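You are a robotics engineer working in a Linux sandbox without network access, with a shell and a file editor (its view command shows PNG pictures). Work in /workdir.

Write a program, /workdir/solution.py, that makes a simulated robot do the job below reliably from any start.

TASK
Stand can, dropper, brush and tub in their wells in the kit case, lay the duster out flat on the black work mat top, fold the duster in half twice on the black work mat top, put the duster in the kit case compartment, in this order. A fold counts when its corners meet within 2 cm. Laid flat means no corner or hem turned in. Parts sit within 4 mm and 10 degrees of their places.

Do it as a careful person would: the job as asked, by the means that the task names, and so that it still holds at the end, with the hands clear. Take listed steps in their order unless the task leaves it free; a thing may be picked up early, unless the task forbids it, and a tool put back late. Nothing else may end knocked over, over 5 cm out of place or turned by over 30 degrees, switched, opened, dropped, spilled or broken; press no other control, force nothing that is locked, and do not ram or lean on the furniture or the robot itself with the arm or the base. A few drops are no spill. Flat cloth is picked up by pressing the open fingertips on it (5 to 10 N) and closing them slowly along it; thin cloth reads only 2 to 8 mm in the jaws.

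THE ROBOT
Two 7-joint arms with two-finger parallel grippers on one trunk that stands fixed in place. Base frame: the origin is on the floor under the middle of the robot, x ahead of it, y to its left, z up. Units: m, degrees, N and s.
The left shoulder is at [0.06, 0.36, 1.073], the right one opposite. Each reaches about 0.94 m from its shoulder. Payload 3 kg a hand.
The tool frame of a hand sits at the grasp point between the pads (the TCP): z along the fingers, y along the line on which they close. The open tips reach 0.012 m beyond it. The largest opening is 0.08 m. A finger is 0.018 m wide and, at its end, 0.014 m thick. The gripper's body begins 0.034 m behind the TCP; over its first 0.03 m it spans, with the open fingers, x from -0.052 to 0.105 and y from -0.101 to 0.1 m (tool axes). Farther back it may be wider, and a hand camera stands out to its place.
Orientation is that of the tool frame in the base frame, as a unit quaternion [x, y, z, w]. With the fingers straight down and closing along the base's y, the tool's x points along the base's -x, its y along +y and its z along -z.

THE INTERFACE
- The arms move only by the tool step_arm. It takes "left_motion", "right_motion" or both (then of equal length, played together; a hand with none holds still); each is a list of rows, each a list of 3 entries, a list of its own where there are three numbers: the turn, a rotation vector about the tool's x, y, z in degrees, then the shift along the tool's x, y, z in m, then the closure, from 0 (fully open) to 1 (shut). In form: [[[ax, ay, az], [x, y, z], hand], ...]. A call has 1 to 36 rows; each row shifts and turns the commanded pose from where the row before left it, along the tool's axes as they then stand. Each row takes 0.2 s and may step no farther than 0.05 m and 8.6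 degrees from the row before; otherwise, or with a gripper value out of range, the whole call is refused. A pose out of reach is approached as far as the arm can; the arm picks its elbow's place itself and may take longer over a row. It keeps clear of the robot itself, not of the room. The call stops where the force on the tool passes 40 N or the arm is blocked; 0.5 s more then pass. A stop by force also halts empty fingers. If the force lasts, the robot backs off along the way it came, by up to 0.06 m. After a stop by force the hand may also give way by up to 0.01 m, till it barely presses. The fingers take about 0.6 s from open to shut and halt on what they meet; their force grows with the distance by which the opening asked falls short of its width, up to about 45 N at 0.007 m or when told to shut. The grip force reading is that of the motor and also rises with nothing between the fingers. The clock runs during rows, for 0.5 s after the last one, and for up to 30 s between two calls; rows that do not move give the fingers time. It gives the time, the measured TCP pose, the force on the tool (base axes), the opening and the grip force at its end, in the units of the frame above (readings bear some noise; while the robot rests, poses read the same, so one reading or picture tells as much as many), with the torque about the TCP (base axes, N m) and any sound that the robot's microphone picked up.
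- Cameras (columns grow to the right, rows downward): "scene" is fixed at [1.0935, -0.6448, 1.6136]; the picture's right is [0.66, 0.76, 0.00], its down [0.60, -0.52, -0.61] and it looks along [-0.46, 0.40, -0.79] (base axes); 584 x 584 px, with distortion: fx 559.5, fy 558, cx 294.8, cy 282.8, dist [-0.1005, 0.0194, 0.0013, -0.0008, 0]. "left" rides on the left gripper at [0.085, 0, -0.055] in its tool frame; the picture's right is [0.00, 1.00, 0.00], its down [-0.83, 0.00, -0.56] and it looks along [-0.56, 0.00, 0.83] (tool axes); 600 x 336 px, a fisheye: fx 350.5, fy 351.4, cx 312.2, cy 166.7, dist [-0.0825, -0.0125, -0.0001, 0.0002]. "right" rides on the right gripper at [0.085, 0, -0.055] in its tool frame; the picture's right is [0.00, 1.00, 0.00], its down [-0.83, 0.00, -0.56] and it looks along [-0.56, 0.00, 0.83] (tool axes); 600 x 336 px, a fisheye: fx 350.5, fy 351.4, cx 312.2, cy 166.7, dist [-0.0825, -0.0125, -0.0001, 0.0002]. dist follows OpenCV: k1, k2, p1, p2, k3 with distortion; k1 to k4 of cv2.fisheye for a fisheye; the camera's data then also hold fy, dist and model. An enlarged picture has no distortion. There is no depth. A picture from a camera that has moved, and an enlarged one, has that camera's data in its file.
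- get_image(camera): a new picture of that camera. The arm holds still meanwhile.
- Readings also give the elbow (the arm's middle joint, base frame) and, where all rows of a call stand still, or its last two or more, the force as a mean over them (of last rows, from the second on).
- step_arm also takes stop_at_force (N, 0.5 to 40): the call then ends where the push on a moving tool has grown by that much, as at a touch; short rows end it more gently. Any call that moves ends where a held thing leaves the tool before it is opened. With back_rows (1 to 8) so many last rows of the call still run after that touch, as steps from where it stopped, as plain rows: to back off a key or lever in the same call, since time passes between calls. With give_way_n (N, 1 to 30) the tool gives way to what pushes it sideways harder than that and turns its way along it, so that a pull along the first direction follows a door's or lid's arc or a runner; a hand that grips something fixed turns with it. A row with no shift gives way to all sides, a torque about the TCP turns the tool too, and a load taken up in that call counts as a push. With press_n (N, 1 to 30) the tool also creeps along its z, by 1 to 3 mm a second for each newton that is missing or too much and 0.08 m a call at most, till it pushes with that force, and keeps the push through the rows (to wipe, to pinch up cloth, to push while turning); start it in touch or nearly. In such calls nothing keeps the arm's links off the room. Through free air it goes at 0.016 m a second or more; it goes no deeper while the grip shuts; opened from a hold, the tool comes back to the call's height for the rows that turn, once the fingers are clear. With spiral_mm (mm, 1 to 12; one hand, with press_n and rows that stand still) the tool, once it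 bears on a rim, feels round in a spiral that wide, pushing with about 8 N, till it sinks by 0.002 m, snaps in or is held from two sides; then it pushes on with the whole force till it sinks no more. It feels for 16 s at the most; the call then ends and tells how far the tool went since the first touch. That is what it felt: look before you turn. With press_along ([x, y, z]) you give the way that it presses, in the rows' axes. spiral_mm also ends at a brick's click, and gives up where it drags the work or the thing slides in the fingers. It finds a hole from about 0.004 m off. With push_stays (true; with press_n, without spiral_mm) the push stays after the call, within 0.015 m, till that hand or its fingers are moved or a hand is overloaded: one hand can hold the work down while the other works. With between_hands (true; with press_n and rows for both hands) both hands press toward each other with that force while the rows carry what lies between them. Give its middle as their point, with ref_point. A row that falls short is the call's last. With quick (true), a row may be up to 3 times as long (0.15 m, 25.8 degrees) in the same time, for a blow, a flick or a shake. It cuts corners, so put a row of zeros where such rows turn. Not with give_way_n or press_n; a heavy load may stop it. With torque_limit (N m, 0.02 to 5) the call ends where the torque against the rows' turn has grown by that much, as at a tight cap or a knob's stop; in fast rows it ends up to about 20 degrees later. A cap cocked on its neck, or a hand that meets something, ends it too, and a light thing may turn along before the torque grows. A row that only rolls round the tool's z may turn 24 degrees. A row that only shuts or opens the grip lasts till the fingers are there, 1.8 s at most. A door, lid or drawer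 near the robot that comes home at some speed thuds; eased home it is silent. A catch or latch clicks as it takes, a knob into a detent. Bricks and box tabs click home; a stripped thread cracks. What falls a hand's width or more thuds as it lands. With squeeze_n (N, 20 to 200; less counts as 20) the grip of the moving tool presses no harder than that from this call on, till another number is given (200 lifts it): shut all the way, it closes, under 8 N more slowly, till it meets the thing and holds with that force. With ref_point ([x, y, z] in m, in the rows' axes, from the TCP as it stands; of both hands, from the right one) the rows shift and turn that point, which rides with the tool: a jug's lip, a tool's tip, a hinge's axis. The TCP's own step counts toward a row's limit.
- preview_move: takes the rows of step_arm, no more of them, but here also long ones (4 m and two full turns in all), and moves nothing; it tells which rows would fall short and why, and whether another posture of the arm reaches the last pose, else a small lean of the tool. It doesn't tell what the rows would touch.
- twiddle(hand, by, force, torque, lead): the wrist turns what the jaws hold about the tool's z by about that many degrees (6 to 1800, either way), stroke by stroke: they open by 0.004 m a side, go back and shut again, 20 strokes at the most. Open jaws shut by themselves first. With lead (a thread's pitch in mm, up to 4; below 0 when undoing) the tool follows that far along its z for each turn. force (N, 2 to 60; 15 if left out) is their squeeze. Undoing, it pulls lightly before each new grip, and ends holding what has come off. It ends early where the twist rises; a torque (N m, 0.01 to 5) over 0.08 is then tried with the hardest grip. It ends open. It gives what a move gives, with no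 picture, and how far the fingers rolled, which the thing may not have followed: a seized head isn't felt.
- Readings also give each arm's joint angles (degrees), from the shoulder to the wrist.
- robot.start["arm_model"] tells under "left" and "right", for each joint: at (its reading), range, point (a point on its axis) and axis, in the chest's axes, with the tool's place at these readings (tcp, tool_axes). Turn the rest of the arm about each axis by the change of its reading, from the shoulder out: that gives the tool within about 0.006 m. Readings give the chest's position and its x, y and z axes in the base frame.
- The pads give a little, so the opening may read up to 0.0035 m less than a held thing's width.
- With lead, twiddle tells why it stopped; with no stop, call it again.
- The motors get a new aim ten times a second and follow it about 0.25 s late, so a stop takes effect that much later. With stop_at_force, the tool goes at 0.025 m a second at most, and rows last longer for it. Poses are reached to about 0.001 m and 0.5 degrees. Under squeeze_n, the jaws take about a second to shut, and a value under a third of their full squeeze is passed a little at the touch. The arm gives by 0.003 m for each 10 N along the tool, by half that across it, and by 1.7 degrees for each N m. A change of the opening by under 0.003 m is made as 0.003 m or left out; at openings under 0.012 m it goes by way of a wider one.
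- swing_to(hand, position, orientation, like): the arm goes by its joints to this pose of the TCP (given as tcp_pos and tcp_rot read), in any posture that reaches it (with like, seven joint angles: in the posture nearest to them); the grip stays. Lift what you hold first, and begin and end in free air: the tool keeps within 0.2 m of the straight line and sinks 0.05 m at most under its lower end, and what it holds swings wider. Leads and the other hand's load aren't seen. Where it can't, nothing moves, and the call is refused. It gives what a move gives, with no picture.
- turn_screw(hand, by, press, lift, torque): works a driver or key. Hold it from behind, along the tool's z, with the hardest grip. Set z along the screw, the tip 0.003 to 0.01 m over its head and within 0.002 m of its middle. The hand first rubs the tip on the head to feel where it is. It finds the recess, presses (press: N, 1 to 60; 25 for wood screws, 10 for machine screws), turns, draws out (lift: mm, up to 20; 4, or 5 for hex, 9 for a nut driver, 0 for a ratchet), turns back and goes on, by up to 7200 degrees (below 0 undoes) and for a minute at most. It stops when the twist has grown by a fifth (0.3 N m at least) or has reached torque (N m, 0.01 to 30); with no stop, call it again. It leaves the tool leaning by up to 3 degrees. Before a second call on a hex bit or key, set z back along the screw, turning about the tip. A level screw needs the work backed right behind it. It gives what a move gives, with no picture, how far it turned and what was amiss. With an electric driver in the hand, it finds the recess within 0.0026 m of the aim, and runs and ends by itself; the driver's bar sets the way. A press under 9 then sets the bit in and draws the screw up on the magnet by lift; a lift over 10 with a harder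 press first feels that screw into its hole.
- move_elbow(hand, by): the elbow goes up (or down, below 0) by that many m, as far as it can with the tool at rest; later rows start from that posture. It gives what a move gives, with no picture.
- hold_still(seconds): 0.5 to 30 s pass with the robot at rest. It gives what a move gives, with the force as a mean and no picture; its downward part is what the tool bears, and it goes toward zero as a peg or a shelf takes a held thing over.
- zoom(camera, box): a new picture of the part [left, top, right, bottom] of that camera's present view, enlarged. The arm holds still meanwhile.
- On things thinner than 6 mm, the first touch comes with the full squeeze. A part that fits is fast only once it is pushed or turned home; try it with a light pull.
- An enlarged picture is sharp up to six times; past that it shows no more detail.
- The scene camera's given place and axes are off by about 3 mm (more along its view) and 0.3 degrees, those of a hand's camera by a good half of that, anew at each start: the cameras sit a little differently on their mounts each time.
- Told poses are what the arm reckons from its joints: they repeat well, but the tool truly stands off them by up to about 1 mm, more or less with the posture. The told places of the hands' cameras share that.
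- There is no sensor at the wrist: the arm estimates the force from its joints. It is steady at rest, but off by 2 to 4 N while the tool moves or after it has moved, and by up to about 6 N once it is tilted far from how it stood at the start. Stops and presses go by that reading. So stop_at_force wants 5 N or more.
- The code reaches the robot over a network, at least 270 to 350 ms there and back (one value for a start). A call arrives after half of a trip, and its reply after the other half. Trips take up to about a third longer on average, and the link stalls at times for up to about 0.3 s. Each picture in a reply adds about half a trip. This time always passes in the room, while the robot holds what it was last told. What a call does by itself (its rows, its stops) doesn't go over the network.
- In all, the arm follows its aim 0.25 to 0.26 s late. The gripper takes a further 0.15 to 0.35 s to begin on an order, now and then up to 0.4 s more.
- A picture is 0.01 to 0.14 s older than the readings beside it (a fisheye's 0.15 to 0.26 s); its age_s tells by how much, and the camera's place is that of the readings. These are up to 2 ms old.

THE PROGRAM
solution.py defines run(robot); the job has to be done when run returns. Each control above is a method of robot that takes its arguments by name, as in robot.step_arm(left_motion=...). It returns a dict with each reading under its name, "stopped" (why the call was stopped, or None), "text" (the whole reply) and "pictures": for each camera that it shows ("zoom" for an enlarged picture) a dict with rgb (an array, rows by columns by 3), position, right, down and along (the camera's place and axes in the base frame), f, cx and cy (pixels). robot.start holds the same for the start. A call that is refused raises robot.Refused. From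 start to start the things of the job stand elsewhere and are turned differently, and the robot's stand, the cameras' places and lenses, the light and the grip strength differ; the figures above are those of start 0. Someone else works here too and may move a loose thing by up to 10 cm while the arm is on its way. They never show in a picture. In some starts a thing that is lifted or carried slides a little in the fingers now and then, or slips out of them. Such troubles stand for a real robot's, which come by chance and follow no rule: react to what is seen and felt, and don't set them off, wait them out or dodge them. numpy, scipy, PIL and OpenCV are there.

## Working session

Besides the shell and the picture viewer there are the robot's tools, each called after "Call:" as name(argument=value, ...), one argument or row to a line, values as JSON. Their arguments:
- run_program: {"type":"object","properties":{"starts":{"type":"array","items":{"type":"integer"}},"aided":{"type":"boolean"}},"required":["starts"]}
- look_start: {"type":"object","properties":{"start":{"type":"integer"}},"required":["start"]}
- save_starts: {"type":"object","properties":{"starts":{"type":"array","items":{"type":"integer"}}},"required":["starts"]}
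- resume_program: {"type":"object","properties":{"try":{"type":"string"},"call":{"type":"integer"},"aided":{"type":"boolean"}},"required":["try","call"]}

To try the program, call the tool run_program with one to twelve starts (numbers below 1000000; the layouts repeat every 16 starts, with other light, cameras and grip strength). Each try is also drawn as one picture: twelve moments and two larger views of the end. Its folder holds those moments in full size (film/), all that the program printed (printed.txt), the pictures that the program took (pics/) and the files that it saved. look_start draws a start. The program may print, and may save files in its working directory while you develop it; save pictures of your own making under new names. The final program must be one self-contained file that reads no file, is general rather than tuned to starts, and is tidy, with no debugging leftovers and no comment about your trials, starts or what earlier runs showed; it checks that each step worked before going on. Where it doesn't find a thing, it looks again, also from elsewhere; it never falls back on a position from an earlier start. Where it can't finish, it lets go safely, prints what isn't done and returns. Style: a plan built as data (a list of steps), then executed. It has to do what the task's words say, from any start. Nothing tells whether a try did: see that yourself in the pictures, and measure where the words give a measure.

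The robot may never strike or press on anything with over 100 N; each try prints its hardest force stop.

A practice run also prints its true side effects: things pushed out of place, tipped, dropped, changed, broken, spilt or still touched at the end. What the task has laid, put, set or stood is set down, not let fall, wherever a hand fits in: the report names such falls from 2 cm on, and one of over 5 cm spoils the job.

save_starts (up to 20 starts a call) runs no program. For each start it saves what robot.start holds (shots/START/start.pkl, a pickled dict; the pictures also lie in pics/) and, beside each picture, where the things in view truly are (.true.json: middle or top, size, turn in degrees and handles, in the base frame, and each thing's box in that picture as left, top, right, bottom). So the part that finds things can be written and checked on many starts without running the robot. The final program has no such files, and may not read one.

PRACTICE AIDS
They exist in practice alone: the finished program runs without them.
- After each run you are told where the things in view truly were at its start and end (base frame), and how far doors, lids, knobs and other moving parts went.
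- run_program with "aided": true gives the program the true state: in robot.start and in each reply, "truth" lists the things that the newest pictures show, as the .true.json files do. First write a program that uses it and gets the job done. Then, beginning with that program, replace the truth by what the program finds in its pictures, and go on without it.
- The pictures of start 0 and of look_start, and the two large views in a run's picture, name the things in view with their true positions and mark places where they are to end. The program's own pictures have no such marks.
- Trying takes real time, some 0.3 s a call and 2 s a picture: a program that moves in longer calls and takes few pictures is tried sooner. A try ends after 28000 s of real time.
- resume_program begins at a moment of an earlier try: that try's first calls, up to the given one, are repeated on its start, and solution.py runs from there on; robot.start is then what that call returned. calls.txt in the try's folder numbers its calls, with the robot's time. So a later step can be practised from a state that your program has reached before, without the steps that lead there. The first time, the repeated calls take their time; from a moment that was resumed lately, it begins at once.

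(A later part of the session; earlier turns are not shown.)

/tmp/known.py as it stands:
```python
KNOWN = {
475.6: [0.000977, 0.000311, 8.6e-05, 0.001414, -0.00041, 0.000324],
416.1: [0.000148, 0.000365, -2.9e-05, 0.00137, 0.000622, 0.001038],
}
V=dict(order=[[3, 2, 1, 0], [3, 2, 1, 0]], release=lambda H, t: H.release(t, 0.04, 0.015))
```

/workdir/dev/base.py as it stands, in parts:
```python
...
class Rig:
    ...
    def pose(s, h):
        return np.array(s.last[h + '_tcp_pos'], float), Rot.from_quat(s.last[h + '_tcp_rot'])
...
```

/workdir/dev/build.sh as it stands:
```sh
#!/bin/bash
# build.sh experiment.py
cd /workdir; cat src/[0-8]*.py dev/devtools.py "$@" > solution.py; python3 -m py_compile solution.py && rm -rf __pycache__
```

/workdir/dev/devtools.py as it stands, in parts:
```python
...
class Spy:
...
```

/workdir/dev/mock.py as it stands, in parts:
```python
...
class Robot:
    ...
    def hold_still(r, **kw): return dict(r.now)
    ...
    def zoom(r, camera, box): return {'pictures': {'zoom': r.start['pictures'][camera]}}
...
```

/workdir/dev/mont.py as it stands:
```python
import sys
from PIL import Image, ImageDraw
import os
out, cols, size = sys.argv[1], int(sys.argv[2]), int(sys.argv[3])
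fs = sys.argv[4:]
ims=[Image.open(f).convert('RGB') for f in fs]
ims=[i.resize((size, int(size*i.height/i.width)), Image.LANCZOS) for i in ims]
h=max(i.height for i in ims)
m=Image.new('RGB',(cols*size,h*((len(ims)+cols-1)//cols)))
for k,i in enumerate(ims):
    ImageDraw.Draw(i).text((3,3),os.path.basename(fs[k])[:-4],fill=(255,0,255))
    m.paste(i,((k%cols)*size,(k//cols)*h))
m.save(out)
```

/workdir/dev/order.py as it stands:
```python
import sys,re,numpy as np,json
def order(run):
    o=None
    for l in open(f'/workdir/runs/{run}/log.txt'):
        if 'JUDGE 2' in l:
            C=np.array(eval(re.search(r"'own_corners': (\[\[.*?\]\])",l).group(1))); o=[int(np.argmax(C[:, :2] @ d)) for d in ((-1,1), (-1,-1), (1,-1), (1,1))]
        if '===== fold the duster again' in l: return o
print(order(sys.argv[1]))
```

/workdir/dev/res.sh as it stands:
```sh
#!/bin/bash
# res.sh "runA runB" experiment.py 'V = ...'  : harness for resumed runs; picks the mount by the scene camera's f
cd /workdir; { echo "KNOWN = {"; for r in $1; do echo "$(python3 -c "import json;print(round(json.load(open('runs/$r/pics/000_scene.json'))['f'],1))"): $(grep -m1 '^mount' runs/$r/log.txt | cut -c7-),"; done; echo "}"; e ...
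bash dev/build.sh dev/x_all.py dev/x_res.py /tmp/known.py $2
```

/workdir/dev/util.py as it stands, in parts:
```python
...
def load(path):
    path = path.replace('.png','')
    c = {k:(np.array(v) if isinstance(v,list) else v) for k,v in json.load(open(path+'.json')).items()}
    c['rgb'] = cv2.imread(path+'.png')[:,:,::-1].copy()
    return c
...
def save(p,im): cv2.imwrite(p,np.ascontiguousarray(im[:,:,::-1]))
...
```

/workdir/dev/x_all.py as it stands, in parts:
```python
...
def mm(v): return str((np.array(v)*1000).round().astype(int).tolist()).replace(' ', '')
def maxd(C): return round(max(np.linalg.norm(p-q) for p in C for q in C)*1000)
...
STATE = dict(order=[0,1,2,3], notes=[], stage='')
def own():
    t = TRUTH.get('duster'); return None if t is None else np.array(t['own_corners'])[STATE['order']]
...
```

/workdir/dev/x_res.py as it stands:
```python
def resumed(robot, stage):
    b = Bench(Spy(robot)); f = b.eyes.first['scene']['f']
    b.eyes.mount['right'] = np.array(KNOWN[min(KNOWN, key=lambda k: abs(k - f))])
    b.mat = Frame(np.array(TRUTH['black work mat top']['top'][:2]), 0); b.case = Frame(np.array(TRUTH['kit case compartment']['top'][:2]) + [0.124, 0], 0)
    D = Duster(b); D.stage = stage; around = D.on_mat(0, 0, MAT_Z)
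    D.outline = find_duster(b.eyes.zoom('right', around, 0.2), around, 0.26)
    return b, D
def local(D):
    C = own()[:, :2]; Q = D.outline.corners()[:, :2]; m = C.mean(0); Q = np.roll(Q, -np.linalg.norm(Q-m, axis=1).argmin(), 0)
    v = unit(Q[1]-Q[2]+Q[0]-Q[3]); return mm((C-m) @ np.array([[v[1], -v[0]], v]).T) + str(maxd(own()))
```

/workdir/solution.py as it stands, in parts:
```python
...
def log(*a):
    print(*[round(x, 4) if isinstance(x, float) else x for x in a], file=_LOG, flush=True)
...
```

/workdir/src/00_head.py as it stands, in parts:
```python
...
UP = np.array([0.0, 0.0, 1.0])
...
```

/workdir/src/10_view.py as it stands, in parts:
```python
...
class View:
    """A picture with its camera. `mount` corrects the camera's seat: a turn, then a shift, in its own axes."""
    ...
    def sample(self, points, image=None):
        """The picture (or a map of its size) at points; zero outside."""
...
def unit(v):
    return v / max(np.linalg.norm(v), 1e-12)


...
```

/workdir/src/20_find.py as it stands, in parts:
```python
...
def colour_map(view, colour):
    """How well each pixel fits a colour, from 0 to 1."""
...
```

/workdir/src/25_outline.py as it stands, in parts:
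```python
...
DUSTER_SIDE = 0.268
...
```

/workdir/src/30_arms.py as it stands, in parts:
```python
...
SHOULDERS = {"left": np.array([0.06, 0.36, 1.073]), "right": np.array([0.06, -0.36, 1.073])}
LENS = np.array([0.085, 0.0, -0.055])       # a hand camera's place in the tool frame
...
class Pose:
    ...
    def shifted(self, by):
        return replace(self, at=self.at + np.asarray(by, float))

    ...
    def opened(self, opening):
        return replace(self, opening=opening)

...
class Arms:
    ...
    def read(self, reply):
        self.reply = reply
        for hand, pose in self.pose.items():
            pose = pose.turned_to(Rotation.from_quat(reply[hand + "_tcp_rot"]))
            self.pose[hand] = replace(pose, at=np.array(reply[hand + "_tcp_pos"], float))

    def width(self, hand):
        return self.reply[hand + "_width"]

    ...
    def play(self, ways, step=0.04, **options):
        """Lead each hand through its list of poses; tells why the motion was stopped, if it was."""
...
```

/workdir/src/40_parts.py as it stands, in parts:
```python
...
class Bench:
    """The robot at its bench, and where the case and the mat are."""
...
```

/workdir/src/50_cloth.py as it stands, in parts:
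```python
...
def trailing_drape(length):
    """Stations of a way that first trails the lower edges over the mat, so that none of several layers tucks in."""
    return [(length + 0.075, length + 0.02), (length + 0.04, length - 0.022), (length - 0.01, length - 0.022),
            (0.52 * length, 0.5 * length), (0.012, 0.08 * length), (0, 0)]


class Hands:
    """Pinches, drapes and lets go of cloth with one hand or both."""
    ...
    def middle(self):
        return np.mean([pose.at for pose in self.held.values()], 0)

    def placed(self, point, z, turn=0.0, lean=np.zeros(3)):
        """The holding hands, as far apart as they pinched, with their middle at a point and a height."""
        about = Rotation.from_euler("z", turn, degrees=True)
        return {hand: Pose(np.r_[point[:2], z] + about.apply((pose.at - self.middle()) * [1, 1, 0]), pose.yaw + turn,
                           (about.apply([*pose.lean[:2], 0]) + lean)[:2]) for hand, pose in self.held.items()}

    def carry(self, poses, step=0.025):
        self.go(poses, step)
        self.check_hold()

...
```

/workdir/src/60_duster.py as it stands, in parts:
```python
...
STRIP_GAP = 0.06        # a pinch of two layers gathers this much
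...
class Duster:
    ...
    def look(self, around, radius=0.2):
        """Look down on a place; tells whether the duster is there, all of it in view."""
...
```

```bash
cd /workdir; python3 dev/mont.py /tmp/m.png 4 380 $(for r in 052_start12 053_start7; do ls runs/$r/pics/*_zoom.png | tail -2 | head -1; ls runs/$r/pics/*_right.png | tail -2 | head -1; done); cat > dev/x_f7.py <<'EOF'
WAYS = dict(
 A=lambda L: trailing_drape(L),
 B=lambda L: [(L+.075, L+.008), (L+.04, L-.012), (L+.01, L-.024), (L-.02, L-.032), (.52*L, .45*L), (.012, .08*L), (0, 0)],
 C=lambda L: [(L+.075, L+.012), (L+.04, L-.022), (L+.01, L-.045), (.75*L, .35*L), (.045, .1*L), (0, 0)],
)
def run(robot):
    b = Bench(Spy(robot)); A = b.arms; H = Hands(A); f = round(b.eyes.first['scene']['f'], 1)
    for h in SHOULDERS: A.pose[h] = A.pose[h].opened(0)
    H.held = dict(A.pose); STATE['order'] = V['order'][list(KNOWN).index(min(KNOWN, key=lambda k: abs(k - f)))]; H.leeway = 0
    p = A.pose['right'].at.copy(); across = unit((A.pose['left'].at - p) * [1, 1, 0]); toward = np.cross(UP, across)
    F = np.array([-toward, -across, UP]).T; L = (DUSTER_SIDE - STRIP_GAP) / 2 + 0.005
    end = np.r_[(H.middle() + (L + .075) * toward)[:2], 0.765]
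    def show(tag):
        p = A.pose['right'].at
        b.eyes.zoom('scene', np.r_[(p - 0.03 * toward)[:2], (p[2] + .742) / 2], 0.1); b.eyes.look('right'); print(tag, mm((own() - np.r_[p[:2], 0.742]) @ F), maxd(own()))
    show('hang')
    for k, (name, extra) in enumerate(V['list']):
        st = WAYS[name](L) if isinstance(name, str) else name(L)
        way = [H.placed(end - toward * back, end[2] + up, 0, extra * toward) for back, up in st]
        if k: H.carry([H.placed(end - toward * 0.04, end[2] + 0.6 * L), H.placed(end - toward * 0.1, end[2] + L + 0.03), way[0]])
        if V.get('pics') and not k:
            for j, at in enumerate(way[1:]): H.carry([at], .018); show(j + 1)
        else: H.carry(way[not k:], .018); show(k)
EOF
bash dev/res.sh "041_start12 041_start7" dev/x_f7.py "V=dict(order=[$(python3 dev/order.py 041_start12), $(python3 dev/order.py 041_start7)], pics=1, list=[('A',0),('A',0)])"
```

```text
(no output)
```

View /tmp/m.png

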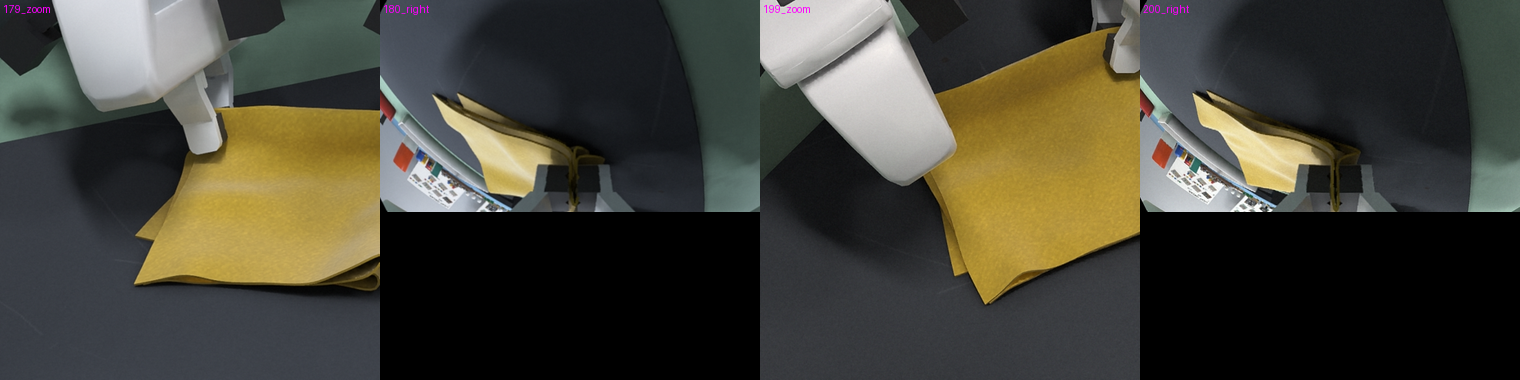

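Call:
resume_program(
  try="041_start12",
  call=138,
  aided=true,
)

```text
start 12: the program ran to its end; ended at 335 s after 24 calls; force stops 0; side effects: ck duster is still touched; picture: runs/054_start12/film.png
truly, at the start (base frame, m): spray can middle [0.794, -0.376, 0.794], turned -94.0 degrees; oil dropper middle [0.859, -0.375, 0.777], turned 65.0 degrees; dusting brush middle [0.942, -0.28, 0.785], turned 164.0 degrees; swab tub middle [0.664, -0.358, 0.779], turned -119.0 degrees; duster middle [0.677, 0.145, 0.756], its own corners [[0.593, 0.236, 0.746], [0.573, 0.054, 0.745], [0.783, 0.054, 0.745], [0.786, 0.235, 0.745]], 52% lying open; black work mat top top [0.73, -0.145, 0.742], turned -90.0 degrees; kit case compartment top [0.675, -0.517, 0.744], turned -90.0 degrees; rag dish middle [0.68, 0.144, 0.751], turned -90.0 degrees; new battery middle [0.62, 0.288, 0.771], turned -82.0 degrees; kit case middle [0.71, -0.517, 0.757], turned -90.0 degrees; thick lens middle [0.718, 0.36, 0.85], turned -90.0 degrees; reflector cup middle [0.718, 0.36, 0.833], turned -90.0 degrees; lantern head middle [0.718, 0.36, 0.825], turned -90.0 degrees; light puck middle [0.718, 0.36, 0.826], turned -90.0 degrees
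truly, at the end (base frame, m): spray can middle [0.8, -0.445, 0.798], turned -93.0 degrees; oil dropper middle [0.8, -0.492, 0.781], turned -145.0 degrees; dusting brush middle [0.8, -0.531, 0.789], turned -154.0 degrees; swab tub middle [0.799, -0.585, 0.783], turned -79.0 degrees; duster middle [0.707, -0.201, 0.75], its own corners [[0.798, -0.171, 0.743], [0.768, -0.205, 0.743], [0.787, -0.185, 0.744], [0.793, -0.171, 0.743]], 23% lying open; black work mat top top [0.73, -0.145, 0.742], turned -90.0 degrees; kit case compartment top [0.675, -0.517, 0.744], turned -90.0 degrees; kit case middle [0.71, -0.517, 0.757], turned -90.0 degrees; rag dish middle [0.68, 0.144, 0.751], turned -90.0 degrees
hang [[21,10,33],[-1,8,36],[-32,12,47],[24,15,35]] 58
1 [[30,12,1],[7,9,1],[-31,13,4],[37,18,1]] 68
2 [[48,11,1],[27,10,1],[-25,10,2],[52,16,1]] 77
3 [[83,10,1],[66,11,1],[16,10,1],[85,15,1]] 69
4 [[104,14,1],[88,15,4],[48,7,1],[107,18,1]] 61
5 [[111,11,1],[94,14,5],[59,6,1],[112,15,1]] 54
1 [[112,11,1],[96,12,2],[70,5,1],[114,16,1]] 45
```

```bash
cd /workdir; r=054_start12; python3 dev/mont.py /tmp/m.png 4 380 $(ls runs/$r/pics/*_right.png | tail -7 | head -4) $(ls runs/041_start12/pics/*_right.png | tail -1) $(ls runs/041_start7/pics/*_right.png | tail -1)  $(ls runs/041_start11/pics/*_right.png | tail -1) $(ls runs/041_start6/pics/*_right.png | tail -1)  $(ls runs/041_start5/pics/*_right.png | tail -1) $(ls runs/041_start15/pics/*_right.png | tail -1) $(ls runs/041_start9/pics/*_right.png | tail -1) $(ls runs/050_start12/pics/*_right.png | tail -1)
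```

```text
(no output)
```

View /tmp/m.png

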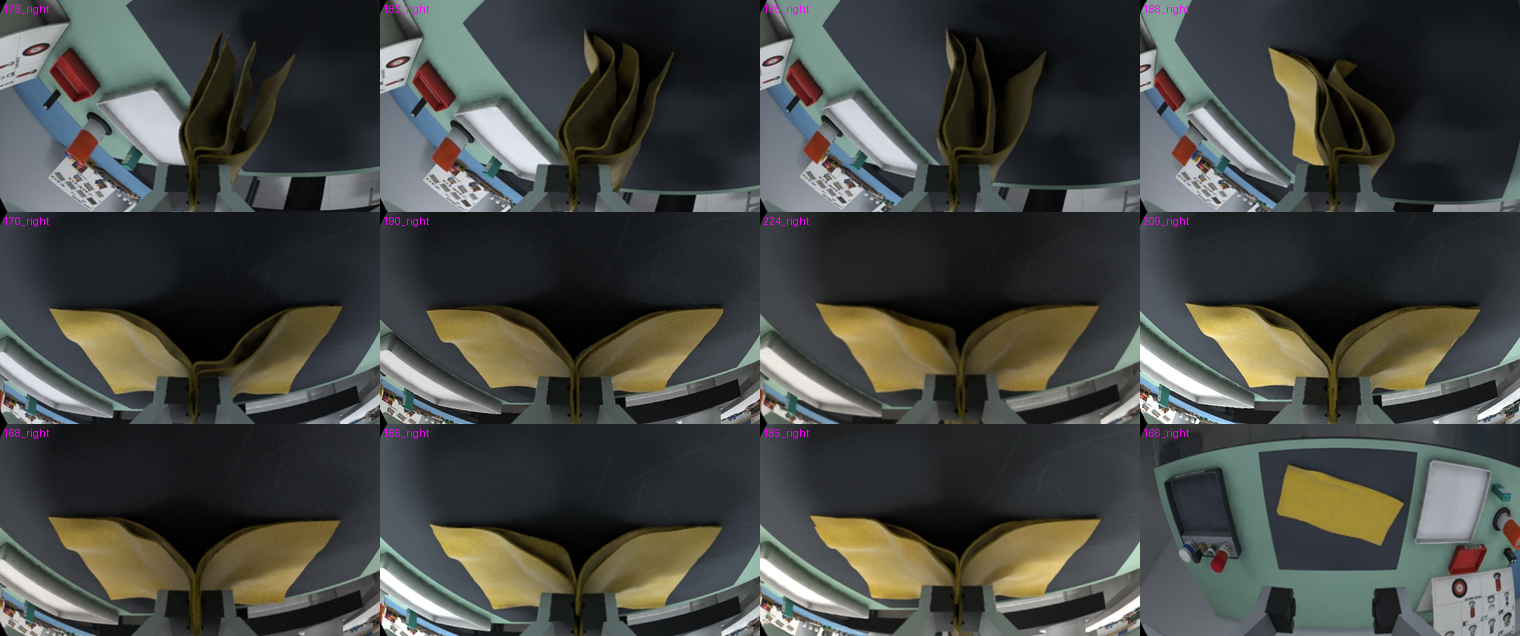

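Call:
resume_program(
  try="041_start7",
  call=157,
  aided=true,
)

```text
start 7: the program ran to its end; ended at 358 s after 24 calls; force stops 0; side effects: ck duster is still touched; picture: runs/055_start7/film.png
truly, at the start (base frame, m): spray can middle [0.898, -0.437, 0.794], turned -59.0 degrees; oil dropper middle [0.555, -0.325, 0.777], turned 127.0 degrees; dusting brush middle [0.614, -0.372, 0.785], turned -38.0 degrees; swab tub middle [0.821, -0.338, 0.779], turned 123.0 degrees; duster middle [0.67, 0.126, 0.756], its own corners [[0.59, 0.221, 0.746], [0.562, 0.039, 0.745], [0.772, 0.032, 0.745], [0.782, 0.213, 0.745]], 54% lying open; black work mat top top [0.73, -0.145, 0.742], turned -90.0 degrees; kit case compartment top [0.675, -0.517, 0.744], turned -90.0 degrees; rag dish middle [0.672, 0.126, 0.751], turned -92.0 degrees; thick lens middle [0.718, 0.36, 0.85], turned -90.0 degrees; reflector cup middle [0.718, 0.36, 0.833], turned -90.0 degrees; lantern head middle [0.718, 0.36, 0.825], turned -90.0 degrees; new battery middle [0.62, 0.288, 0.771], turned -82.0 degrees; lantern body middle [0.718, 0.36, 0.769], turned -90.0 degrees; scrap tray middle [0.862, 0.26, 0.755], turned -90.0 degrees; kit case middle [0.71, -0.517, 0.757], turned -90.0 degrees
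truly, at the end (base frame, m): spray can middle [0.799, -0.445, 0.798], turned -65.0 degrees; oil dropper middle [0.8, -0.491, 0.781], turned -172.0 degrees; dusting brush middle [0.8, -0.531, 0.789], turned -8.0 degrees; swab tub middle [0.8, -0.584, 0.783], turned 152.0 degrees; duster middle [0.702, -0.196, 0.749], its own corners [[0.79, -0.17, 0.743], [0.784, -0.193, 0.743], [0.782, -0.17, 0.743], [0.788, -0.169, 0.743]], 24% lying open; black work mat top top [0.73, -0.145, 0.742], turned -90.0 degrees; kit case compartment top [0.675, -0.517, 0.744], turned -90.0 degrees; kit case middle [0.71, -0.517, 0.757], turned -90.0 degrees; rag dish middle [0.672, 0.126, 0.751], turned -92.0 degrees
hang [[16,10,32],[-9,5,33],[-24,11,40],[23,10,37]] 48
1 [[31,10,1],[15,5,1],[-2,14,1],[33,11,1]] 35
2 [[51,8,1],[44,3,1],[14,15,1],[51,12,2]] 38
3 [[83,10,1],[79,4,1],[56,17,1],[85,13,2]] 29
4 [[110,10,1],[106,5,1],[86,19,1],[111,11,2]] 26
5 [[112,11,1],[109,6,1],[89,19,1],[113,12,2]] 25
1 [[112,11,1],[108,7,1],[88,19,1],[112,14,1]] 24
```

```bash
cd /workdir; r=$(ls runs | tail -1); python3 dev/mont.py /tmp/m.png 4 380 $(ls runs/$r/pics/*_right.png | tail -7) $(ls runs/054_start12/pics/*_right.png | tail -1)
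```

```text
(no output)
```

View /tmp/m.png

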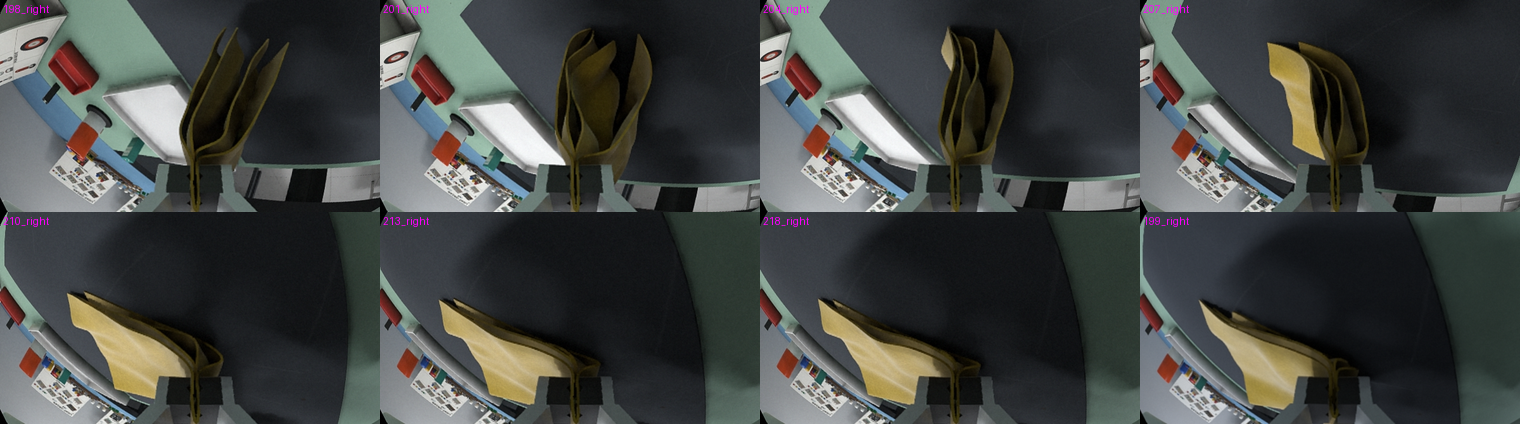

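```bash
cd /workdir; cat > dev/x_f8.py <<'EOF'
def run(robot):
    b = Bench(Spy(robot)); A = b.arms; H = Hands(A); f = round(b.eyes.first['scene']['f'], 1)
    for h in SHOULDERS: A.pose[h] = A.pose[h].opened(0)
    H.held = dict(A.pose); STATE['order'] = V['order'][list(KNOWN).index(min(KNOWN, key=lambda k: abs(k - f)))]; H.leeway = 0
    p = A.pose['right'].at.copy(); across = unit((A.pose['left'].at - p) * [1, 1, 0]); toward = np.cross(UP, across)
    F = np.array([-toward, -across, UP]).T; L = (DUSTER_SIDE - STRIP_GAP) / 2 + 0.005
    end = np.r_[(H.middle() + (L + .075) * toward)[:2], 0.765]; top = H.middle() + 0.06 * toward + 0.01 * UP
    def show(tag):
        p = A.pose['right'].at
        b.eyes.look('right'); print(tag, mm(((own() - np.r_[p[:2], 0.742]) @ F)[:, 0]), maxd(own()), end='; ')
    def at(lean=0, apart=0, up=0, fwd=0, splay=0):
        P = H.placed(top + fwd * toward, top[2] + up, 0, (20 + lean) * toward)
        return {h: replace(q.shifted(s * apart / 2 * across), lean=np.add(q.lean[:2], -s * splay * across[:2])) for (h, q), s in zip(P.items(), (1, -1))}
    show('hang')
    for op in V['ops']:
        if op == 'shake':
            w = [at(up=0.04), at(up=0.04), at(up=-0.0), at(up=0.04), at(up=0), at()]
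            A.play({h: [q[h] for q in w] for h in SHOULDERS}, step=0.1, quick=True)
        elif isinstance(op, dict): H.carry([at(**op)])
        else:
            st = op(L); H.carry([H.placed(end - toward * st[0][0], end[2] + st[0][1], 0, (20 - st[0][2]) * toward)])
            H.carry([H.placed(end - toward * back, end[2] + up, 0, (20 - trail) * toward) for back, up, trail in st[1:]], .018); show('DRAPE'); print()
            H.carry([H.placed(end - toward * 0.04, end[2] + 0.6 * L), at()]); op = 'up'
        robot.hold_still(seconds=1.0); show(str(op).replace("'", '').replace(' ', ''))
EOF
O="order=[$(python3 dev/order.py 041_start12), $(python3 dev/order.py 041_start7)]"; echo "$O" > /tmp/O; bash dev/res.sh "041_start12 041_start7" dev/x_f8.py "V=dict($O, ops=[dict(), dict(lean=20), dict(), dict(apart=-0.008), dict(), dict(apart=0.004), dict(), 'shake', dict(lean=-20)])"
```

```text
(no output)
```

Call:
resume_program(
  try="041_start7",
  call=157,
  aided=true,
)

```text
start 7: the program ran to its end; ended at 370 s after 31 calls; force stops 0; side effects: ck duster is still touched; picture: runs/056_start7/film.png
truly, at the start (base frame, m): spray can middle [0.898, -0.437, 0.794], turned -59.0 degrees; oil dropper middle [0.555, -0.325, 0.777], turned 127.0 degrees; dusting brush middle [0.614, -0.372, 0.785], turned -38.0 degrees; swab tub middle [0.821, -0.338, 0.779], turned 123.0 degrees; duster middle [0.67, 0.126, 0.756], its own corners [[0.59, 0.221, 0.746], [0.562, 0.039, 0.745], [0.772, 0.032, 0.745], [0.782, 0.213, 0.745]], 54% lying open; black work mat top top [0.73, -0.145, 0.742], turned -90.0 degrees; kit case compartment top [0.675, -0.517, 0.744], turned -90.0 degrees; rag dish middle [0.672, 0.126, 0.751], turned -92.0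 degrees; thick lens middle [0.718, 0.36, 0.85], turned -90.0 degrees; reflector cup middle [0.718, 0.36, 0.833], turned -90.0 degrees; lantern head middle [0.718, 0.36, 0.825], turned -90.0 degrees; new battery middle [0.62, 0.288, 0.771], turned -82.0 degrees; lantern body middle [0.718, 0.36, 0.769], turned -90.0 degrees; scrap tray middle [0.862, 0.26, 0.755], turned -90.0 degrees; kit case middle [0.71, -0.517, 0.757], turned -90.0 degrees
truly, at the end (base frame, m): spray can middle [0.799, -0.445, 0.798], turned -65.0 degrees; oil dropper middle [0.8, -0.491, 0.781], turned -172.0 degrees; dusting brush middle [0.8, -0.531, 0.789], turned -8.0 degrees; swab tub middle [0.8, -0.584, 0.783], turned 152.0 degrees; duster middle [0.741, -0.12, 0.848], its own corners [[0.804, -0.135, 0.788], [0.782, -0.175, 0.791], [0.785, -0.152, 0.78], [0.799, -0.144, 0.783]], 9% lying open; black work mat top top [0.73, -0.145, 0.742], turned -90.0 degrees; kit case compartment top [0.675, -0.517, 0.744], turned -90.0 degrees; rag dish middle [0.672, 0.126, 0.751], turned -92.0 degrees; kit case middle [0.71, -0.517, 0.757], turned -90.0 degrees; new battery middle [0.62, 0.288, 0.771], turned -82.0 degrees; scrap tray middle [0.862, 0.26, 0.755], turned -90.0 degrees
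hang [15,-10,-25,22] 48; {} [5,-8,-27,16] 45; {lean:20} [5,-12,-29,12] 42; {} [8,-7,-27,16] 43; {apart:-0.008} [12,-8,-27,13] 41; {} [10,-8,-27,14] 42; {apart:0.004} [6,-9,-28,14] 43; {} [8,-7,-28,14] 43; shake [8,-8,-27,15] 43; {lean:-20} [15,1,-20,25] 46;
```

Call:
resume_program(
  try="041_start12",
  call=138,
  aided=true,
)

```text
start 12: the program ran to its end; ended at 351 s after 31 calls; force stops 0; side effects: ck duster is still touched; picture: runs/057_start12/film.png
truly, at the start (base frame, m): spray can middle [0.794, -0.376, 0.794], turned -94.0 degrees; oil dropper middle [0.859, -0.375, 0.777], turned 65.0 degrees; dusting brush middle [0.942, -0.28, 0.785], turned 164.0 degrees; swab tub middle [0.664, -0.358, 0.779], turned -119.0 degrees; duster middle [0.677, 0.145, 0.756], its own corners [[0.593, 0.236, 0.746], [0.573, 0.054, 0.745], [0.783, 0.054, 0.745], [0.786, 0.235, 0.745]], 52% lying open; black work mat top top [0.73, -0.145, 0.742], turned -90.0 degrees; kit case compartment top [0.675, -0.517, 0.744], turned -90.0 degrees; rag dish middle [0.68, 0.144, 0.751], turned -90.0 degrees; new battery middle [0.62, 0.288, 0.771], turned -82.0 degrees; kit case middle [0.71, -0.517, 0.757], turned -90.0 degrees; thick lens middle [0.718, 0.36, 0.85], turned -90.0 degrees; reflector cup middle [0.718, 0.36, 0.833], turned -90.0 degrees; lantern head middle [0.718, 0.36, 0.825], turned -90.0 degrees; light puck middle [0.718, 0.36, 0.826], turned -90.0 degrees
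truly, at the end (base frame, m): spray can middle [0.8, -0.445, 0.798], turned -93.0 degrees; oil dropper middle [0.8, -0.492, 0.781], turned -145.0 degrees; dusting brush middle [0.8, -0.531, 0.789], turned -154.0 degrees; swab tub middle [0.799, -0.585, 0.783], turned -79.0 degrees; duster middle [0.745, -0.124, 0.848], its own corners [[0.813, -0.141, 0.787], [0.788, -0.175, 0.79], [0.793, -0.156, 0.782], [0.807, -0.145, 0.785]], 9% lying open; black work mat top top [0.73, -0.145, 0.742], turned -90.0 degrees; kit case compartment top [0.675, -0.517, 0.744], turned -90.0 degrees; rag dish middle [0.68, 0.144, 0.751], turned -90.0 degrees; kit case middle [0.71, -0.517, 0.757], turned -90.0 degrees; new battery middle [0.62, 0.288, 0.771], turned -82.0 degrees; scrap tray middle [0.862, 0.26, 0.755], turned -90.0 degrees
hang [22,1,-31,25] 57; {} [14,-9,-33,16] 51; {lean:20} [10,-12,-34,11] 49; {} [16,-6,-28,17] 47; {apart:-0.008} [22,0,-27,23] 51; {} [16,-8,-29,17] 48; {apart:0.004} [16,-9,-32,16] 50; {} [15,-9,-32,17] 52; shake [15,-9,-31,17] 50; {lean:-20} [17,-1,-19,24] 43;
```

```bash
cd /workdir; python3 - <<'EOF'
import glob
from PIL import Image
R=sorted(glob.glob('runs/*'))[-2:]
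m=Image.new('RGB',(1500,420))
for j,r in enumerate(R):
    for i,f in enumerate(sorted(glob.glob(r+'/pics/*_right.png'))[-10:]):
        m.paste(Image.open(f).crop((205,20,435,336)).resize((150,210),Image.LANCZOS),(150*i,210*j))
m.save('/tmp/m.png')
EOF
```

```text
(no output)
```

View /tmp/m.png

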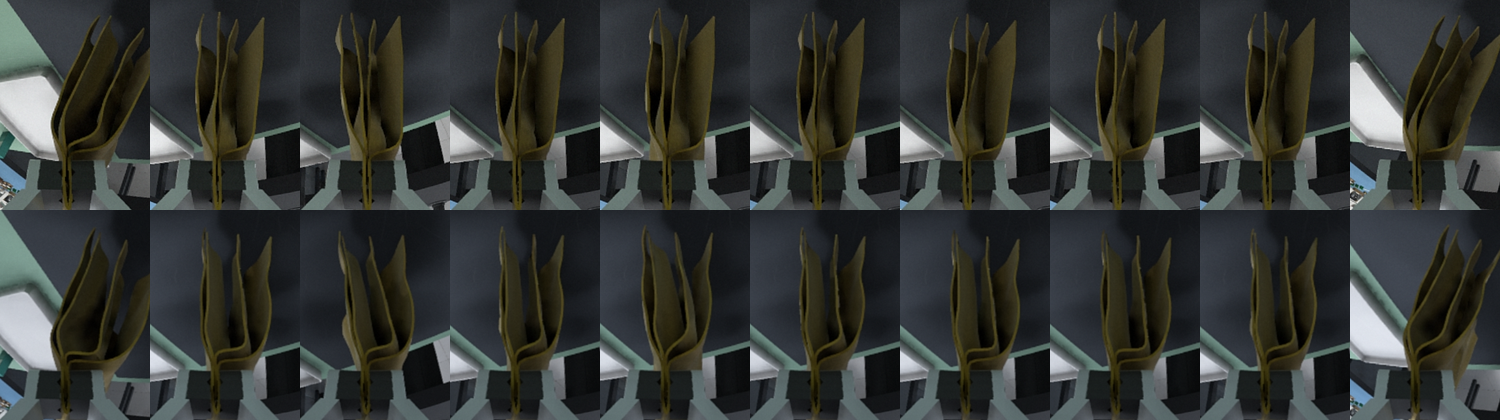

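```bash
cd /workdir; cat > dev/x_f9.py <<'EOF'
def run(robot):
    b = Bench(Spy(robot)); A = b.arms; H = Hands(A); f = round(b.eyes.first['scene']['f'], 1)
    for h in SHOULDERS: A.pose[h] = A.pose[h].opened(0)
    H.held = dict(A.pose); STATE['order'] = V['order'][list(KNOWN).index(min(KNOWN, key=lambda k: abs(k - f)))]; H.leeway = 0
    p = A.pose['right'].at.copy(); across = unit((A.pose['left'].at - p) * [1, 1, 0]); toward = np.cross(UP, across)
    F = np.array([-toward, -across, UP]).T; L = (DUSTER_SIDE - STRIP_GAP) / 2 + 0.005
    end = np.r_[H.middle()[:2], 0.765]
    def show(tag):
        p = A.pose['right'].at
        b.eyes.look('right'); print(tag, mm(((own() - np.r_[p[:2], 0.742]) @ F)[:, 0]), maxd(own()), round(A.width('right') * 1e3, 1), end='; ')
    show('held')
    H.carry([H.placed(end - 0.004 * toward, end[2] + V['up'], 0, V['lean'] * toward)]); show('upright')
    A.play({'right': [A.pose['right'].opened(V['w'])] * 3}); show('open')
    A.play({'right': [A.pose['right'].opened(0)] * 4}); show('shut')
    way = [H.placed(end - toward * back, end[2] + up) for back, up in trailing_drape(L)]
    H.carry([H.placed(end - toward * 0.04, end[2] + 0.6 * L), H.placed(end - toward * 0.1, end[2] + L + 0.03), way[0]]); show('hang')
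    H.carry(way[1:], 0.018); show('draped')
EOF
cat > dev/strip.py <<'EOF'
import glob,sys
from PIL import Image
k,n=int(sys.argv[1]),int(sys.argv[2]); R=sorted(glob.glob('/workdir/runs/*'))[-k:]; w=min(1500//n,250); h=w*316//260
m=Image.new('RGB',(w*n,h*k))
for j,r in enumerate(R):
    for i,f in enumerate(sorted(glob.glob(r+'/pics/*_right.png'))[-n:]):
        m.paste(Image.open(f).crop((180,20,440,336)).resize((w,h),Image.LANCZOS),(w*i,h*j))
m.save('/tmp/m.png')
EOF
bash dev/res.sh "041_start12 041_start7" dev/x_f9.py "V=dict($(cat /tmp/O), w=0.009, up=0.0, lean=20)"
```

```text
(no output)
```

Call:
resume_program(
  try="041_start7",
  call=158,
  aided=true,
)

```text
start 7: the program ran to its end; ended at 355 s after 14 calls; force stops 0; side effects: ck duster is still touched; picture: runs/058_start7/film.png
truly, at the start (base frame, m): spray can middle [0.898, -0.437, 0.794], turned -59.0 degrees; oil dropper middle [0.555, -0.325, 0.777], turned 127.0 degrees; dusting brush middle [0.614, -0.372, 0.785], turned -38.0 degrees; swab tub middle [0.821, -0.338, 0.779], turned 123.0 degrees; duster middle [0.67, 0.126, 0.756], its own corners [[0.59, 0.221, 0.746], [0.562, 0.039, 0.745], [0.772, 0.032, 0.745], [0.782, 0.213, 0.745]], 54% lying open; black work mat top top [0.73, -0.145, 0.742], turned -90.0 degrees; kit case compartment top [0.675, -0.517, 0.744], turned -90.0 degrees; rag dish middle [0.672, 0.126, 0.751], turned -92.0 degrees; thick lens middle [0.718, 0.36, 0.85], turned -90.0 degrees; reflector cup middle [0.718, 0.36, 0.833], turned -90.0 degrees; lantern head middle [0.718, 0.36, 0.825], turned -90.0 degrees; new battery middle [0.62, 0.288, 0.771], turned -82.0 degrees; lantern body middle [0.718, 0.36, 0.769], turned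 -90.0 degrees; scrap tray middle [0.862, 0.26, 0.755], turned -90.0 degrees; kit case middle [0.71, -0.517, 0.757], turned -90.0 degrees
truly, at the end (base frame, m): spray can middle [0.799, -0.445, 0.798], turned -65.0 degrees; oil dropper middle [0.8, -0.491, 0.781], turned -172.0 degrees; dusting brush middle [0.8, -0.531, 0.789], turned -8.0 degrees; swab tub middle [0.8, -0.584, 0.783], turned 152.0 degrees; duster middle [0.695, -0.191, 0.749], its own corners [[0.783, -0.165, 0.743], [0.778, -0.176, 0.743], [0.774, -0.158, 0.744], [0.78, -0.162, 0.743]], 24% lying open; black work mat top top [0.73, -0.145, 0.742], turned -90.0 degrees; kit case middle [0.71, -0.517, 0.757], turned -90.0 degrees; rag dish middle [0.672, 0.126, 0.751], turned -92.0 degrees
held [111,107,87,110] 26 4.0; upright [106,102,82,106] 26 4.0; open [106,102,82,106] 26 8.4; shut [107,103,82,106] 27 4.4; hang [22,10,-1,29] 30 4.2; draped [113,114,100,112] 18 4.4;
```

Call:
resume_program(
  try="041_start12",
  call=139,
  aided=true,
)

```text
start 12: the program ran to its end; ended at 335 s after 14 calls; force stops 0; side effects: ck duster is still touched; picture: runs/059_start12/film.png
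truly, at the start (base frame, m): spray can middle [0.794, -0.376, 0.794], turned -94.0 degrees; oil dropper middle [0.859, -0.375, 0.777], turned 65.0 degrees; dusting brush middle [0.942, -0.28, 0.785], turned 164.0 degrees; swab tub middle [0.664, -0.358, 0.779], turned -119.0 degrees; duster middle [0.677, 0.145, 0.756], its own corners [[0.593, 0.236, 0.746], [0.573, 0.054, 0.745], [0.783, 0.054, 0.745], [0.786, 0.235, 0.745]], 52% lying open; black work mat top top [0.73, -0.145, 0.742], turned -90.0 degrees; kit case compartment top [0.675, -0.517, 0.744], turned -90.0 degrees; rag dish middle [0.68, 0.144, 0.751], turned -90.0 degrees; new battery middle [0.62, 0.288, 0.771], turned -82.0 degrees; kit case middle [0.71, -0.517, 0.757], turned -90.0 degrees; thick lens middle [0.718, 0.36, 0.85], turned -90.0 degrees; reflector cup middle [0.718, 0.36, 0.833], turned -90.0 degrees; lantern head middle [0.718, 0.36, 0.825], turned -90.0 degrees; light puck middle [0.718, 0.36, 0.826], turned -90.0 degrees
truly, at the end (base frame, m): spray can middle [0.8, -0.445, 0.798], turned -93.0 degrees; dusting brush middle [0.8, -0.531, 0.789], turned -154.0 degrees; swab tub middle [0.799, -0.585, 0.783], turned -79.0 degrees; duster middle [0.694, -0.194, 0.749], its own corners [[0.786, -0.17, 0.743], [0.775, -0.175, 0.743], [0.771, -0.159, 0.745], [0.781, -0.165, 0.744]], 24% lying open; black work mat top top [0.73, -0.145, 0.742], turned -90.0 degrees; kit case middle [0.71, -0.517, 0.757], turned -90.0 degrees; rag dish middle [0.68, 0.144, 0.751], turned -90.0 degrees
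held [112,95,75,114] 40 3.9; upright [106,89,70,108] 40 3.9; open [107,85,65,107] 45 8.1; shut [105,83,63,106] 45 4.2; hang [22,0,-10,26] 37 4.2; draped [113,114,102,111] 19 4.2;
```

```bash
cd /workdir; python3 dev/strip.py 2 6
```

```text
(no output)
```

View /tmp/m.png

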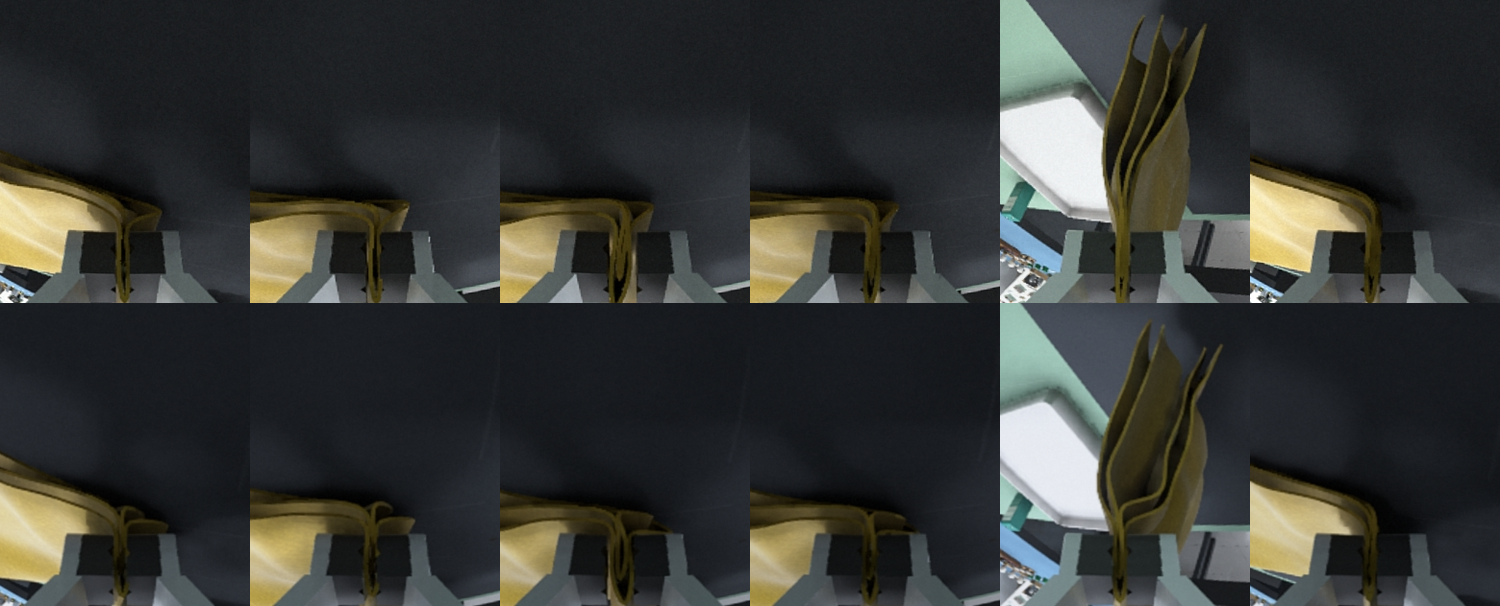

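```bash
cd /workdir; cat > dev/t_f1.py <<'EOF'
"""fold 1: pinch offset from the true middle line (toward the far side) against the top layer's overhang"""
import sys,json,glob,numpy as np
def mm(v): return str((np.array(v)*1000).round().astype(int).tolist()).replace(' ', '')
for d in sorted(sum([glob.glob(f'/workdir/runs/{r}_*') for r in sys.argv[1:]],[])):
    try: R=[json.loads(l[4:]) for l in open(d+'/log.txt') if l.startswith('REC')]
    except Exception: continue
    for a,b,c in zip(R,R[1:],R[2:]):
        if b.get('tag')=='lift' and 'once' in b.get('stage','') and c['tag']=='done':
            C0,C1,C2=(np.array(r['C'])[:,:2] for r in (a,b,c)); L,Rr=np.array(b['left'])[:2],np.array(b['right'])[:2]
            u=C0[2]+C0[3]-C0[0]-C0[1]; u/=np.linalg.norm(u); v=C2[0]+C2[3]-C2[1]-C2[2]; v/=np.linalg.norm(v); w=np.array([v[1],-v[0]])
            print(d[14:].replace('_start','/'),'pinch',mm([(L-(C0[0]+C0[3])/2)@u,(Rr-(C0[1]+C0[2])/2)@u]),'lift',mm([(C1[0]+C1[3]-2*L)@u,(C1[1]+C1[2]-2*Rr)@u]),'over',mm([(C2[3]-C2[0])@w,(C2[2]-C2[1])@w]),'side',mm([(C2[3]-C2[0])@v,(C2[2]-C2[1])@v]),'w',mm(np.array(b['w'])*10))
EOF
python3 dev/t_f1.py 038 041; grep -l "0.001 \* heading\|0.004 \* heading\|0.003 \* heading" runs/0[23]*/solution.py | wc -l; grep -h "end + .*heading(line - 90)" runs/0[23]*/solution.py | sort | uniq -c | cut -c1-170
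```

```text
038/0 pinch [-3,-2] lift [3,1] over [6,2] side [1,0] w [23,21]
038/1 pinch [-1,2] lift [5,-2] over [5,5] side [5,6] w [22,22]
038/2 pinch [0,0] lift [4,-3] over [6,3] side [1,2] w [25,24]
038/3 pinch [-1,0] lift [1,-1] over [4,3] side [3,2] w [26,22]
041/11 pinch [-4,-4] lift [3,1] over [6,3] side [2,1] w [23,23]
041/12 pinch [-1,1] lift [5,1] over [5,6] side [4,5] w [24,24]
041/14 pinch [3,3] lift [2,-4] over [6,3] side [4,2] w [22,20]
041/15 pinch [0,1] lift [4,-2] over [7,2] side [1,1] w [23,23]
041/5 pinch [-2,-1] lift [2,-1] over [6,5] side [2,2] w [26,24]
041/6 pinch [-4,-2] lift [7,1] over [7,1] side [3,3] w [21,21]
041/7 pinch [2,-1] lift [-1,-2] over [2,5] side [3,4] w [24,22]
041/9 pinch [-4,-2] lift [7,1] over [9,2] side [0,0] w [23,23]
5
      5         self.hands.pinch({hand: nip(hand, end + 0.001 * heading(line - 90) - side * 0.02 * heading(line), line + 90, -90 * side)
```

```bash
cd /workdir; cat dev/lib.py | head -30; cat > dev/t_bulge.py <<'EOF'
import sys,glob,json,numpy as np
sys.path.insert(0,'/workdir/dev')
from lib import *
exec(''.join(open(f).read() for f in sorted(glob.glob('/workdir/src/[0-8]*.py'))))
from PIL import Image
def pic(f):
    d=json.load(open(f[:-4]+'.json')); d['rgb']=np.array(Image.open(f).convert('RGB')); return d
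for r,ks in (('058_start7',(-6,-1)),('059_start12',(-6,-1)),('055_start7',(-2,-1)),('054_start12',(-2,-1))):
    for k in ks:
        f=sorted(glob.glob(f'/workdir/runs/{r}/pics/*_right.png'))[k]; p=pic(f); v=View(p)
        cam=np.array([[0,1,0],[-0.83,0,-0.56],[-0.56,0,0.83]]).T; R=v.axes@np.linalg.inv(cam); tcp=v.origin-R@LENS
        m=colour_map(v,'yellow'); out=[]
        for y in (0.002,0.004,0.006,0.008,0.010,0.013,0.016,0.02):
            P=tcp+np.array([[0.009,y,z] for z in np.arange(0.012,0.03,0.001)])@R.T
            out.append(round(float(v.sample(P,m).sum()),1))
        print(r,k,out)
EOF
python3 dev/t_bulge.py
```

```text
import glob, os, time
from util import load, plane, save, data, tile, pickle, json
for f in sorted(glob.glob('/workdir/src/[0-8]*.py')): exec(compile(open(f).read(), f, 'exec'))
NAMES={'can':'spray can','dropper':'oil dropper','brush':'dusting brush','tub':'swab tub'}
def dots(im, v, P, c=(0,255,255), r=1):
    for q in v.project(np.reshape(P,(-1,3))):
        if q[0]>-100: cv2.circle(im,(int(q[0]*16),int(q[1]*16)),r*16,c,-1,cv2.LINE_AA,4)
    return im
058_start7 -6 [11.1, 10.8, 10.9, 9.7, 3.4, 0.0, 0.0, 0.0]
058_start7 -1 [0.0, 0.0, 0.0, 0.0, 0.0, 0.0, 0.0, 0.0]
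059_start12 -6 [8.8, 8.6, 5.0, 4.6, 4.0, 0.0, 0.0, 0.0]
059_start12 -1 [0.0, 0.0, 0.0, 0.0, 0.0, 0.0, 0.0, 0.0]
055_start7 -2 [6.7, 5.6, 8.8, 9.5, 3.4, 0.0, 0.0, 0.0]
055_start7 -1 [4.7, 2.9, 6.0, 8.7, 3.6, 0.0, 0.0, 0.0]
054_start12 -2 [5.2, 7.1, 4.8, 4.8, 4.4, 0.1, 0.0, 0.0]
054_start12 -1 [4.1, 4.6, 2.2, 3.9, 0.0, 0.0, 0.0, 0.0]
```

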